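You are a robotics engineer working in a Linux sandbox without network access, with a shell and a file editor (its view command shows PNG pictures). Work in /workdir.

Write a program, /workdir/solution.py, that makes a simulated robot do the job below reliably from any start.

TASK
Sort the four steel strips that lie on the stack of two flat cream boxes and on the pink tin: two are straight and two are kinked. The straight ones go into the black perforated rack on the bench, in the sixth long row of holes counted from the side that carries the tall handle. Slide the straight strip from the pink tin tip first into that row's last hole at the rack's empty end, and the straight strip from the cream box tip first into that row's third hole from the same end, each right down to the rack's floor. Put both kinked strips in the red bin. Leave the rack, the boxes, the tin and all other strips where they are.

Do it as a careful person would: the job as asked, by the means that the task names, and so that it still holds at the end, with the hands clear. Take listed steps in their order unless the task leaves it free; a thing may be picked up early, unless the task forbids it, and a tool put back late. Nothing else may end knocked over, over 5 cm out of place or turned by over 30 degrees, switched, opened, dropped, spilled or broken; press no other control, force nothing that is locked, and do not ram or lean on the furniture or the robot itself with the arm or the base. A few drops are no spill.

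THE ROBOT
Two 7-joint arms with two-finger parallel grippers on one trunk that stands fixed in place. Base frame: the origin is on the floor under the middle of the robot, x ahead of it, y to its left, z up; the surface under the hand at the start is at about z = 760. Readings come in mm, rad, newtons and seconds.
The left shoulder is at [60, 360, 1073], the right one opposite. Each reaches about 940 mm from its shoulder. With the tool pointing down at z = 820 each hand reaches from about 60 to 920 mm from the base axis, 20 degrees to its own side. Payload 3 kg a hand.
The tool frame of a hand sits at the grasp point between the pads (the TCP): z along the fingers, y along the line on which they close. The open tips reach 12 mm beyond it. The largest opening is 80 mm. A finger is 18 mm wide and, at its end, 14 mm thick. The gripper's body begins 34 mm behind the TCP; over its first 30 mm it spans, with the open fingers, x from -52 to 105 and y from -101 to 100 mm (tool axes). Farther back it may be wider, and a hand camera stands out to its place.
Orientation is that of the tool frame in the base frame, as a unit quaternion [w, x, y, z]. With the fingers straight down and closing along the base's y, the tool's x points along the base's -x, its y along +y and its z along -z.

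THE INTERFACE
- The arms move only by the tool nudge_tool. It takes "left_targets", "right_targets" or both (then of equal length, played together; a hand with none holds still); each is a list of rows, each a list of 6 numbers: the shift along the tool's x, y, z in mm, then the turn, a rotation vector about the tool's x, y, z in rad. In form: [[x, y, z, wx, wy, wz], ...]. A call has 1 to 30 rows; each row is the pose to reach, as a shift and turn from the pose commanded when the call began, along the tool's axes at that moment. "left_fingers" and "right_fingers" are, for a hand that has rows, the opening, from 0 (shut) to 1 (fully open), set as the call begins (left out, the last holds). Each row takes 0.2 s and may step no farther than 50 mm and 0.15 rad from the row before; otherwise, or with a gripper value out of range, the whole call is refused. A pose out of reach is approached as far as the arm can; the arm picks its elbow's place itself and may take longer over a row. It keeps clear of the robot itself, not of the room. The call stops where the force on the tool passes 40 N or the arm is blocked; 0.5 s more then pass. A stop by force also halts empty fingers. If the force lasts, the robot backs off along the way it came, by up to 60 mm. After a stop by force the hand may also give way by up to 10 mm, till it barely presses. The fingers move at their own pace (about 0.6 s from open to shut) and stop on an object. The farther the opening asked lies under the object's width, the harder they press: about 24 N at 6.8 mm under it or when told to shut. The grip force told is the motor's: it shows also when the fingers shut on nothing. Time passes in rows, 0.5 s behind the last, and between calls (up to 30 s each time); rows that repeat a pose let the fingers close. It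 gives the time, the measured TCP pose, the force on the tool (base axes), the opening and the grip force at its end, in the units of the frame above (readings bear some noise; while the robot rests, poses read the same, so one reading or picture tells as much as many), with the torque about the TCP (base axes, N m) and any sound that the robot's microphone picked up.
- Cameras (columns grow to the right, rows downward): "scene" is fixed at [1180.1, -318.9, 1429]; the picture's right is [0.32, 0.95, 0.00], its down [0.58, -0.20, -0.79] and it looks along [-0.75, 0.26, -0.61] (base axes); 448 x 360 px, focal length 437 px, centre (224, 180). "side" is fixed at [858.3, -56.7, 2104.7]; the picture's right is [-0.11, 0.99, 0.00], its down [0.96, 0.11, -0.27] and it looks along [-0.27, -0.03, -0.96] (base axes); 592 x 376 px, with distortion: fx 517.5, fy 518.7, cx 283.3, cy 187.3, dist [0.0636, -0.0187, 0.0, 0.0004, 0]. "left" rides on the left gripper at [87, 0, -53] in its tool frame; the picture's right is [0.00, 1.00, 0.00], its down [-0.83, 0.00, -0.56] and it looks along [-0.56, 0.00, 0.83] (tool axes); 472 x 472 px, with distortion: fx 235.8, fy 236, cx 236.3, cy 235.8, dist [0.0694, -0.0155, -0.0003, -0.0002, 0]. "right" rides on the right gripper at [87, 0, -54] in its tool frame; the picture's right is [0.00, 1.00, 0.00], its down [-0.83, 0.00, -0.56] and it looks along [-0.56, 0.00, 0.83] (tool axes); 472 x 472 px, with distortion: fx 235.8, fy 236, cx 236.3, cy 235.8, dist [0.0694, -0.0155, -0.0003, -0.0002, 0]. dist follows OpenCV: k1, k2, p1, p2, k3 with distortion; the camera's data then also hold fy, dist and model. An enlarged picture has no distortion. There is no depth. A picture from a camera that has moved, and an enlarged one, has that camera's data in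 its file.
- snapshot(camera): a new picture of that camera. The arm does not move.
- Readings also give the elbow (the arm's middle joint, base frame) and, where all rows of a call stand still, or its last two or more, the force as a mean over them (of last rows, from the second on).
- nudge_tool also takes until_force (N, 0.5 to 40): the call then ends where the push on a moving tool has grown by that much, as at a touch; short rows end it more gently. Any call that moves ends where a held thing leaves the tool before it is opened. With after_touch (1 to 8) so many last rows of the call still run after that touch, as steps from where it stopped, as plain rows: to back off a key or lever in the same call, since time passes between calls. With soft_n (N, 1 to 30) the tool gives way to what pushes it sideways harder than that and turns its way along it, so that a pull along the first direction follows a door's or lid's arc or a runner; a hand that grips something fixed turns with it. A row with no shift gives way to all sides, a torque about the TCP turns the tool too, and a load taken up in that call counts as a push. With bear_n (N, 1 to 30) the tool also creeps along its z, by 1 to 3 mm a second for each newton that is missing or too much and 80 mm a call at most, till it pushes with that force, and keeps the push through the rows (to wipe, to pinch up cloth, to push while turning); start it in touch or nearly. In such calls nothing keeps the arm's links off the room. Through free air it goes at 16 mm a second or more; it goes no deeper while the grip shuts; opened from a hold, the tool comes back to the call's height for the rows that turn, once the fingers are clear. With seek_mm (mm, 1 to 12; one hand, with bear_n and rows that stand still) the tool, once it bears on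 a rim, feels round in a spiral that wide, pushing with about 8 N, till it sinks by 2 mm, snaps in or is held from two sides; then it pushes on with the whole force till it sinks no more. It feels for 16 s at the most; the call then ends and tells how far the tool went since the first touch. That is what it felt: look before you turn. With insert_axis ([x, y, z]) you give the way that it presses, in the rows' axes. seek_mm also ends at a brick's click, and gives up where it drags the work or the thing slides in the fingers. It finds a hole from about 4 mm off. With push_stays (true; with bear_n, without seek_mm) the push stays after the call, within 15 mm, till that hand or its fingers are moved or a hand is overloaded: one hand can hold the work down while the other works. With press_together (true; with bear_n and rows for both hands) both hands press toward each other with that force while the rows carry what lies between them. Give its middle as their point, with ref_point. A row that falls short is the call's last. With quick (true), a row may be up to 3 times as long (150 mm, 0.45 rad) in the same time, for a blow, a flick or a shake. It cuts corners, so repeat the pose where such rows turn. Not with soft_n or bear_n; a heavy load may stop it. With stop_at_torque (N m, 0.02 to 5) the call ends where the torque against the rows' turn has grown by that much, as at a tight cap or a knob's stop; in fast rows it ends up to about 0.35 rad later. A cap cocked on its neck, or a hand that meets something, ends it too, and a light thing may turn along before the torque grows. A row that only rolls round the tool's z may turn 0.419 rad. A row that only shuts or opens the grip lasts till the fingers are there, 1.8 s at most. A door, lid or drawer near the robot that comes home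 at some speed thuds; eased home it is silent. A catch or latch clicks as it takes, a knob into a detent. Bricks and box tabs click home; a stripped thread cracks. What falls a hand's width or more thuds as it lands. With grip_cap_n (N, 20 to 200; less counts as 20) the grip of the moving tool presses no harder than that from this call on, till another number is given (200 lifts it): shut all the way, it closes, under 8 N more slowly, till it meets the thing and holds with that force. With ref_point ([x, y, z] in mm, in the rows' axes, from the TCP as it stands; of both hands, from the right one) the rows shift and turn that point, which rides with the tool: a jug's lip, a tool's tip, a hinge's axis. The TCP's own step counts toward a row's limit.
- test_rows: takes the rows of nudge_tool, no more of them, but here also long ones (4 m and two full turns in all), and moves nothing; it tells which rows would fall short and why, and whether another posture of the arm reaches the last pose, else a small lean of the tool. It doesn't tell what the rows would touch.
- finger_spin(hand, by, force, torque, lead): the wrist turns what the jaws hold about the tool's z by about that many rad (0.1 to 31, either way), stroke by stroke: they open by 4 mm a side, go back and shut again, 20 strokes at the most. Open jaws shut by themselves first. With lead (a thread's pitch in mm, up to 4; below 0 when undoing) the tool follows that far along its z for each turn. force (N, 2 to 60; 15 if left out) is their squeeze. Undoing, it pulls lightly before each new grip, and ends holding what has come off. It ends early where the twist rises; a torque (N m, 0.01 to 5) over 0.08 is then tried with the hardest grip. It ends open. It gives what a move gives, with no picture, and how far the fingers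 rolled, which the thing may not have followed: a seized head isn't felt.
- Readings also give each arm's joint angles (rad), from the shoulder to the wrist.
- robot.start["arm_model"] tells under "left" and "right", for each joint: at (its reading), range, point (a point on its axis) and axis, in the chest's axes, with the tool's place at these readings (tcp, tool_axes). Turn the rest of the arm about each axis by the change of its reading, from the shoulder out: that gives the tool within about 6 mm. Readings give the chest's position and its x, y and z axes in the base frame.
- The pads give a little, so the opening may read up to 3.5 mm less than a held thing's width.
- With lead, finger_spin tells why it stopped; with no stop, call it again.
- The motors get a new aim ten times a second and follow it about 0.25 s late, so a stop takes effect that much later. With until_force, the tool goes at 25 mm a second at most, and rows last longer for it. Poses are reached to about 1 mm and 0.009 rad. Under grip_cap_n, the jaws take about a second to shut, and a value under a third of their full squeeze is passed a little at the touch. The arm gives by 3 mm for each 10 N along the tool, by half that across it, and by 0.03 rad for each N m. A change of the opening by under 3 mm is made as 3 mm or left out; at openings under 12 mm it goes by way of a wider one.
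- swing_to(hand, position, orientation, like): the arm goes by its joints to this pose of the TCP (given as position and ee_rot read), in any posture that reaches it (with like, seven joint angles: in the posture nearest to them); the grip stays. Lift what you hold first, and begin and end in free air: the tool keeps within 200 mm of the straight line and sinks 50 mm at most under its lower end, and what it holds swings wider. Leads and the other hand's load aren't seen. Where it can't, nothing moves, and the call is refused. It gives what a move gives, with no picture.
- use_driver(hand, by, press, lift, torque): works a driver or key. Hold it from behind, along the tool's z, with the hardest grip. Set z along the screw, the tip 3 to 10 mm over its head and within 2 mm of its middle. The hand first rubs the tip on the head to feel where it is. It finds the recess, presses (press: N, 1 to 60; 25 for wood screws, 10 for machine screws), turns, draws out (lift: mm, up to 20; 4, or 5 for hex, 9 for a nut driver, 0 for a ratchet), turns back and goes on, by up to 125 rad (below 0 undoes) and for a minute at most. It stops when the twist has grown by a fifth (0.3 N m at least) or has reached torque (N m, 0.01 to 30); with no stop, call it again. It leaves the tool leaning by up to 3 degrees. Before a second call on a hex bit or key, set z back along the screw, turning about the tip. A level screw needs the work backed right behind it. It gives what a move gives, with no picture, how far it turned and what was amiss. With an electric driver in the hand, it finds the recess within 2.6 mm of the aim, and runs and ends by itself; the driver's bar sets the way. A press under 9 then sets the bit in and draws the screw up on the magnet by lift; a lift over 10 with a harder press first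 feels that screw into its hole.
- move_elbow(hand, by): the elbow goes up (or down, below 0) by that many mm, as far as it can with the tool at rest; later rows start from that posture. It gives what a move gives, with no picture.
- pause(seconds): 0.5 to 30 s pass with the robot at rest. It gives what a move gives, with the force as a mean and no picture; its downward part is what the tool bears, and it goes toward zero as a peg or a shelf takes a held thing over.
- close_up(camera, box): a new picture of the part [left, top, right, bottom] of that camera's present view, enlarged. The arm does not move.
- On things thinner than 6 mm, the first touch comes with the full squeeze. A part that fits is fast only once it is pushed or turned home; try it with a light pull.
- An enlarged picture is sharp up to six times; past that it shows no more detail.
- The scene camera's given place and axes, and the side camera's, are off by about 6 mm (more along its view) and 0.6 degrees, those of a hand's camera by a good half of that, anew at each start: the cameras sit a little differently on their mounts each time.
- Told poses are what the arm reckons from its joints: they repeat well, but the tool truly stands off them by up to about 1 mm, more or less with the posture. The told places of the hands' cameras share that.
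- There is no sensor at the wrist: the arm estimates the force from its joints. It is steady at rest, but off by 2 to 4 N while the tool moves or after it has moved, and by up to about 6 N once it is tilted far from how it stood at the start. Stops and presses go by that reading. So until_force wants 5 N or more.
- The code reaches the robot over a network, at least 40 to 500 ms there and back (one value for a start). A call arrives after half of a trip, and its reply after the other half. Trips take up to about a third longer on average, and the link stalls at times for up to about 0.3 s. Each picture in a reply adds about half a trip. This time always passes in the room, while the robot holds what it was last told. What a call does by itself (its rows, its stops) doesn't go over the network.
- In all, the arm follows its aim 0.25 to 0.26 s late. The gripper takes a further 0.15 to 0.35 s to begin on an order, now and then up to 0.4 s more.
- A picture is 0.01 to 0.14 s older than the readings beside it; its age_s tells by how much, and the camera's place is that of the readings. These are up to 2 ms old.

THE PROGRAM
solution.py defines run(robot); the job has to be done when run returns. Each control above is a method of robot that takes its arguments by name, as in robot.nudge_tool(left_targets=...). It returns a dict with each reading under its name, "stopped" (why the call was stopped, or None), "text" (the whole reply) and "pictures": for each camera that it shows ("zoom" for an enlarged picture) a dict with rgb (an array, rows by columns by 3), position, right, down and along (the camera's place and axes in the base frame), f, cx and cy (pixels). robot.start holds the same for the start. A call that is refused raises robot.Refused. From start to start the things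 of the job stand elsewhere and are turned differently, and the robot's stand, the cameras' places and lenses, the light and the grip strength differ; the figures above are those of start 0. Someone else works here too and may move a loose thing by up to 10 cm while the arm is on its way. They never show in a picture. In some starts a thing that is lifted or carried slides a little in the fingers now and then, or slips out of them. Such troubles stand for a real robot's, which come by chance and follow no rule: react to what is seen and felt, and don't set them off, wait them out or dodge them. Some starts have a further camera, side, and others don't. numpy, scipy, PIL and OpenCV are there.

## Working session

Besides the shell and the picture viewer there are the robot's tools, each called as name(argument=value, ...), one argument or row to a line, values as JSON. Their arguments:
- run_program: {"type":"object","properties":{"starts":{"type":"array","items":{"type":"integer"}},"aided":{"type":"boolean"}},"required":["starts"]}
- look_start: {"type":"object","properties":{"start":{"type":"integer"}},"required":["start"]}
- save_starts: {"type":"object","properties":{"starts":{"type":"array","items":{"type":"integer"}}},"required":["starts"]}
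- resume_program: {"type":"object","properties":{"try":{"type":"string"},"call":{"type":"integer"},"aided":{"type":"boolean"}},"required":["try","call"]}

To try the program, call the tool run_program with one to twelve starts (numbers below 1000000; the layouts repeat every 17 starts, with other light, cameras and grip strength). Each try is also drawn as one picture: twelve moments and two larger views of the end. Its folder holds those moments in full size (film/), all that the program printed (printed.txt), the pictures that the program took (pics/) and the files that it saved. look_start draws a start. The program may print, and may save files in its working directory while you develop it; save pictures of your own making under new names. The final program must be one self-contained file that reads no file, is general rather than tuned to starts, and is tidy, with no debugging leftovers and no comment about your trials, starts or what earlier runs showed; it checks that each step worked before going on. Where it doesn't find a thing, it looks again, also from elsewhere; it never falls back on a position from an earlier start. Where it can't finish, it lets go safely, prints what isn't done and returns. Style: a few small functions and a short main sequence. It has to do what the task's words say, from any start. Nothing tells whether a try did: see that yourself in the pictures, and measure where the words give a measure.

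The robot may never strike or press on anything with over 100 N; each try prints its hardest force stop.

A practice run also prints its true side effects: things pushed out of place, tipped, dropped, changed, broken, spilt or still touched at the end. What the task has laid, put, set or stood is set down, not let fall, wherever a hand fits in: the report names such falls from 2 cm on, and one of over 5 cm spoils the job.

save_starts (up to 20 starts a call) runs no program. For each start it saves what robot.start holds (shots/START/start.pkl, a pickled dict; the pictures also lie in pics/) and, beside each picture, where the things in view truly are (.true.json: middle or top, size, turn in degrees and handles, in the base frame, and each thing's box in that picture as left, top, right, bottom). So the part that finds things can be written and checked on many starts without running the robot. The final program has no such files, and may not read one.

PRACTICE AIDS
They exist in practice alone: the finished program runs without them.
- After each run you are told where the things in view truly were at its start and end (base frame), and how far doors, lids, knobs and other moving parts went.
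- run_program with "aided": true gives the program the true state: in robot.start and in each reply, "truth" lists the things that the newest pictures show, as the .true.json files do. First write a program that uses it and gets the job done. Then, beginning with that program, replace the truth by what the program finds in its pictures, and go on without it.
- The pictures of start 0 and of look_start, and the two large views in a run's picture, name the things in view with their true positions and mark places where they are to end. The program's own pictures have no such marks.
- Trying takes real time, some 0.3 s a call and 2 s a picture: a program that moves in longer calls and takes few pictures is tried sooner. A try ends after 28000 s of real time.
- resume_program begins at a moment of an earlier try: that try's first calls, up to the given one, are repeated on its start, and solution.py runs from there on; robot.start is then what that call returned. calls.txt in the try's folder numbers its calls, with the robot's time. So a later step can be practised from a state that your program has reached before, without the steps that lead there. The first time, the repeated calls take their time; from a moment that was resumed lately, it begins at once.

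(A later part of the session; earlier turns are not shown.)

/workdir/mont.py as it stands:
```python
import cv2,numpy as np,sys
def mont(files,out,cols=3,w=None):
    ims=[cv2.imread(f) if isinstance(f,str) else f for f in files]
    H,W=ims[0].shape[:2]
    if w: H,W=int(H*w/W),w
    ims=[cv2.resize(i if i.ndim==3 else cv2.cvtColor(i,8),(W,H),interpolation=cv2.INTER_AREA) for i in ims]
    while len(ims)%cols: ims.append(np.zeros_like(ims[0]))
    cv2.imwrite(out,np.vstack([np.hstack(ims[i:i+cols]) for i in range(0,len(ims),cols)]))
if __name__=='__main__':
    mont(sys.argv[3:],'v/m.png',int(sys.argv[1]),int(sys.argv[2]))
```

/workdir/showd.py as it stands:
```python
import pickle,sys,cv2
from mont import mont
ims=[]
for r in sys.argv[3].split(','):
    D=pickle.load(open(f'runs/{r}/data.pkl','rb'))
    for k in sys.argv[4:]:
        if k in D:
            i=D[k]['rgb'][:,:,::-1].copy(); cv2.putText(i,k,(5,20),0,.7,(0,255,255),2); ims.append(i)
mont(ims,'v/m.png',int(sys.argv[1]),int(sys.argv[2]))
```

View /workdir/v/m.png

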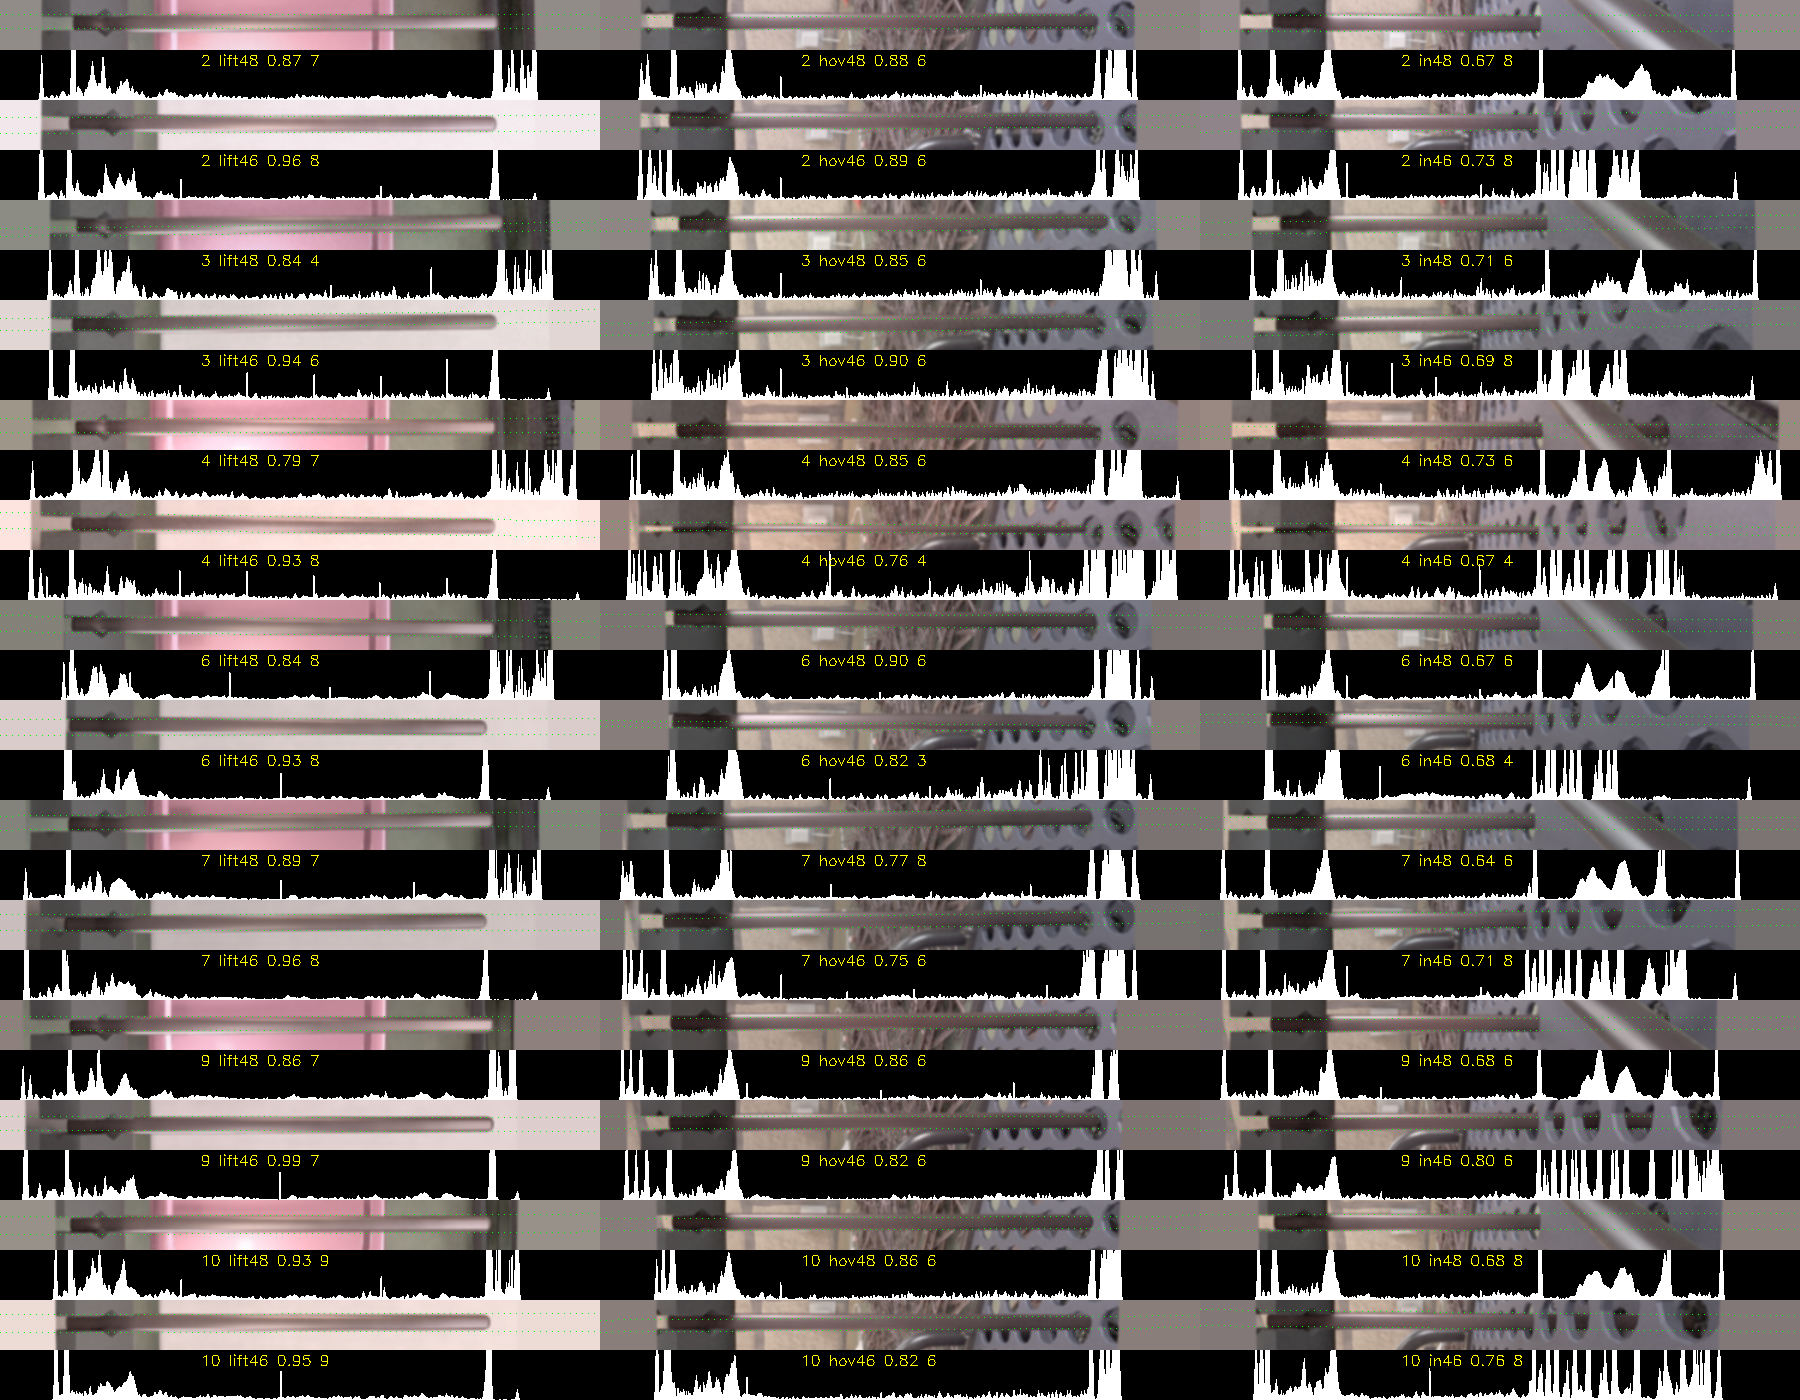

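```bash
cd /workdir && python3 showd.py 6 290 009_start2,009_start3,009_start4,009_start7,009_start9,009_start10 bin0 above1 after1
```

```text
(no output)
```

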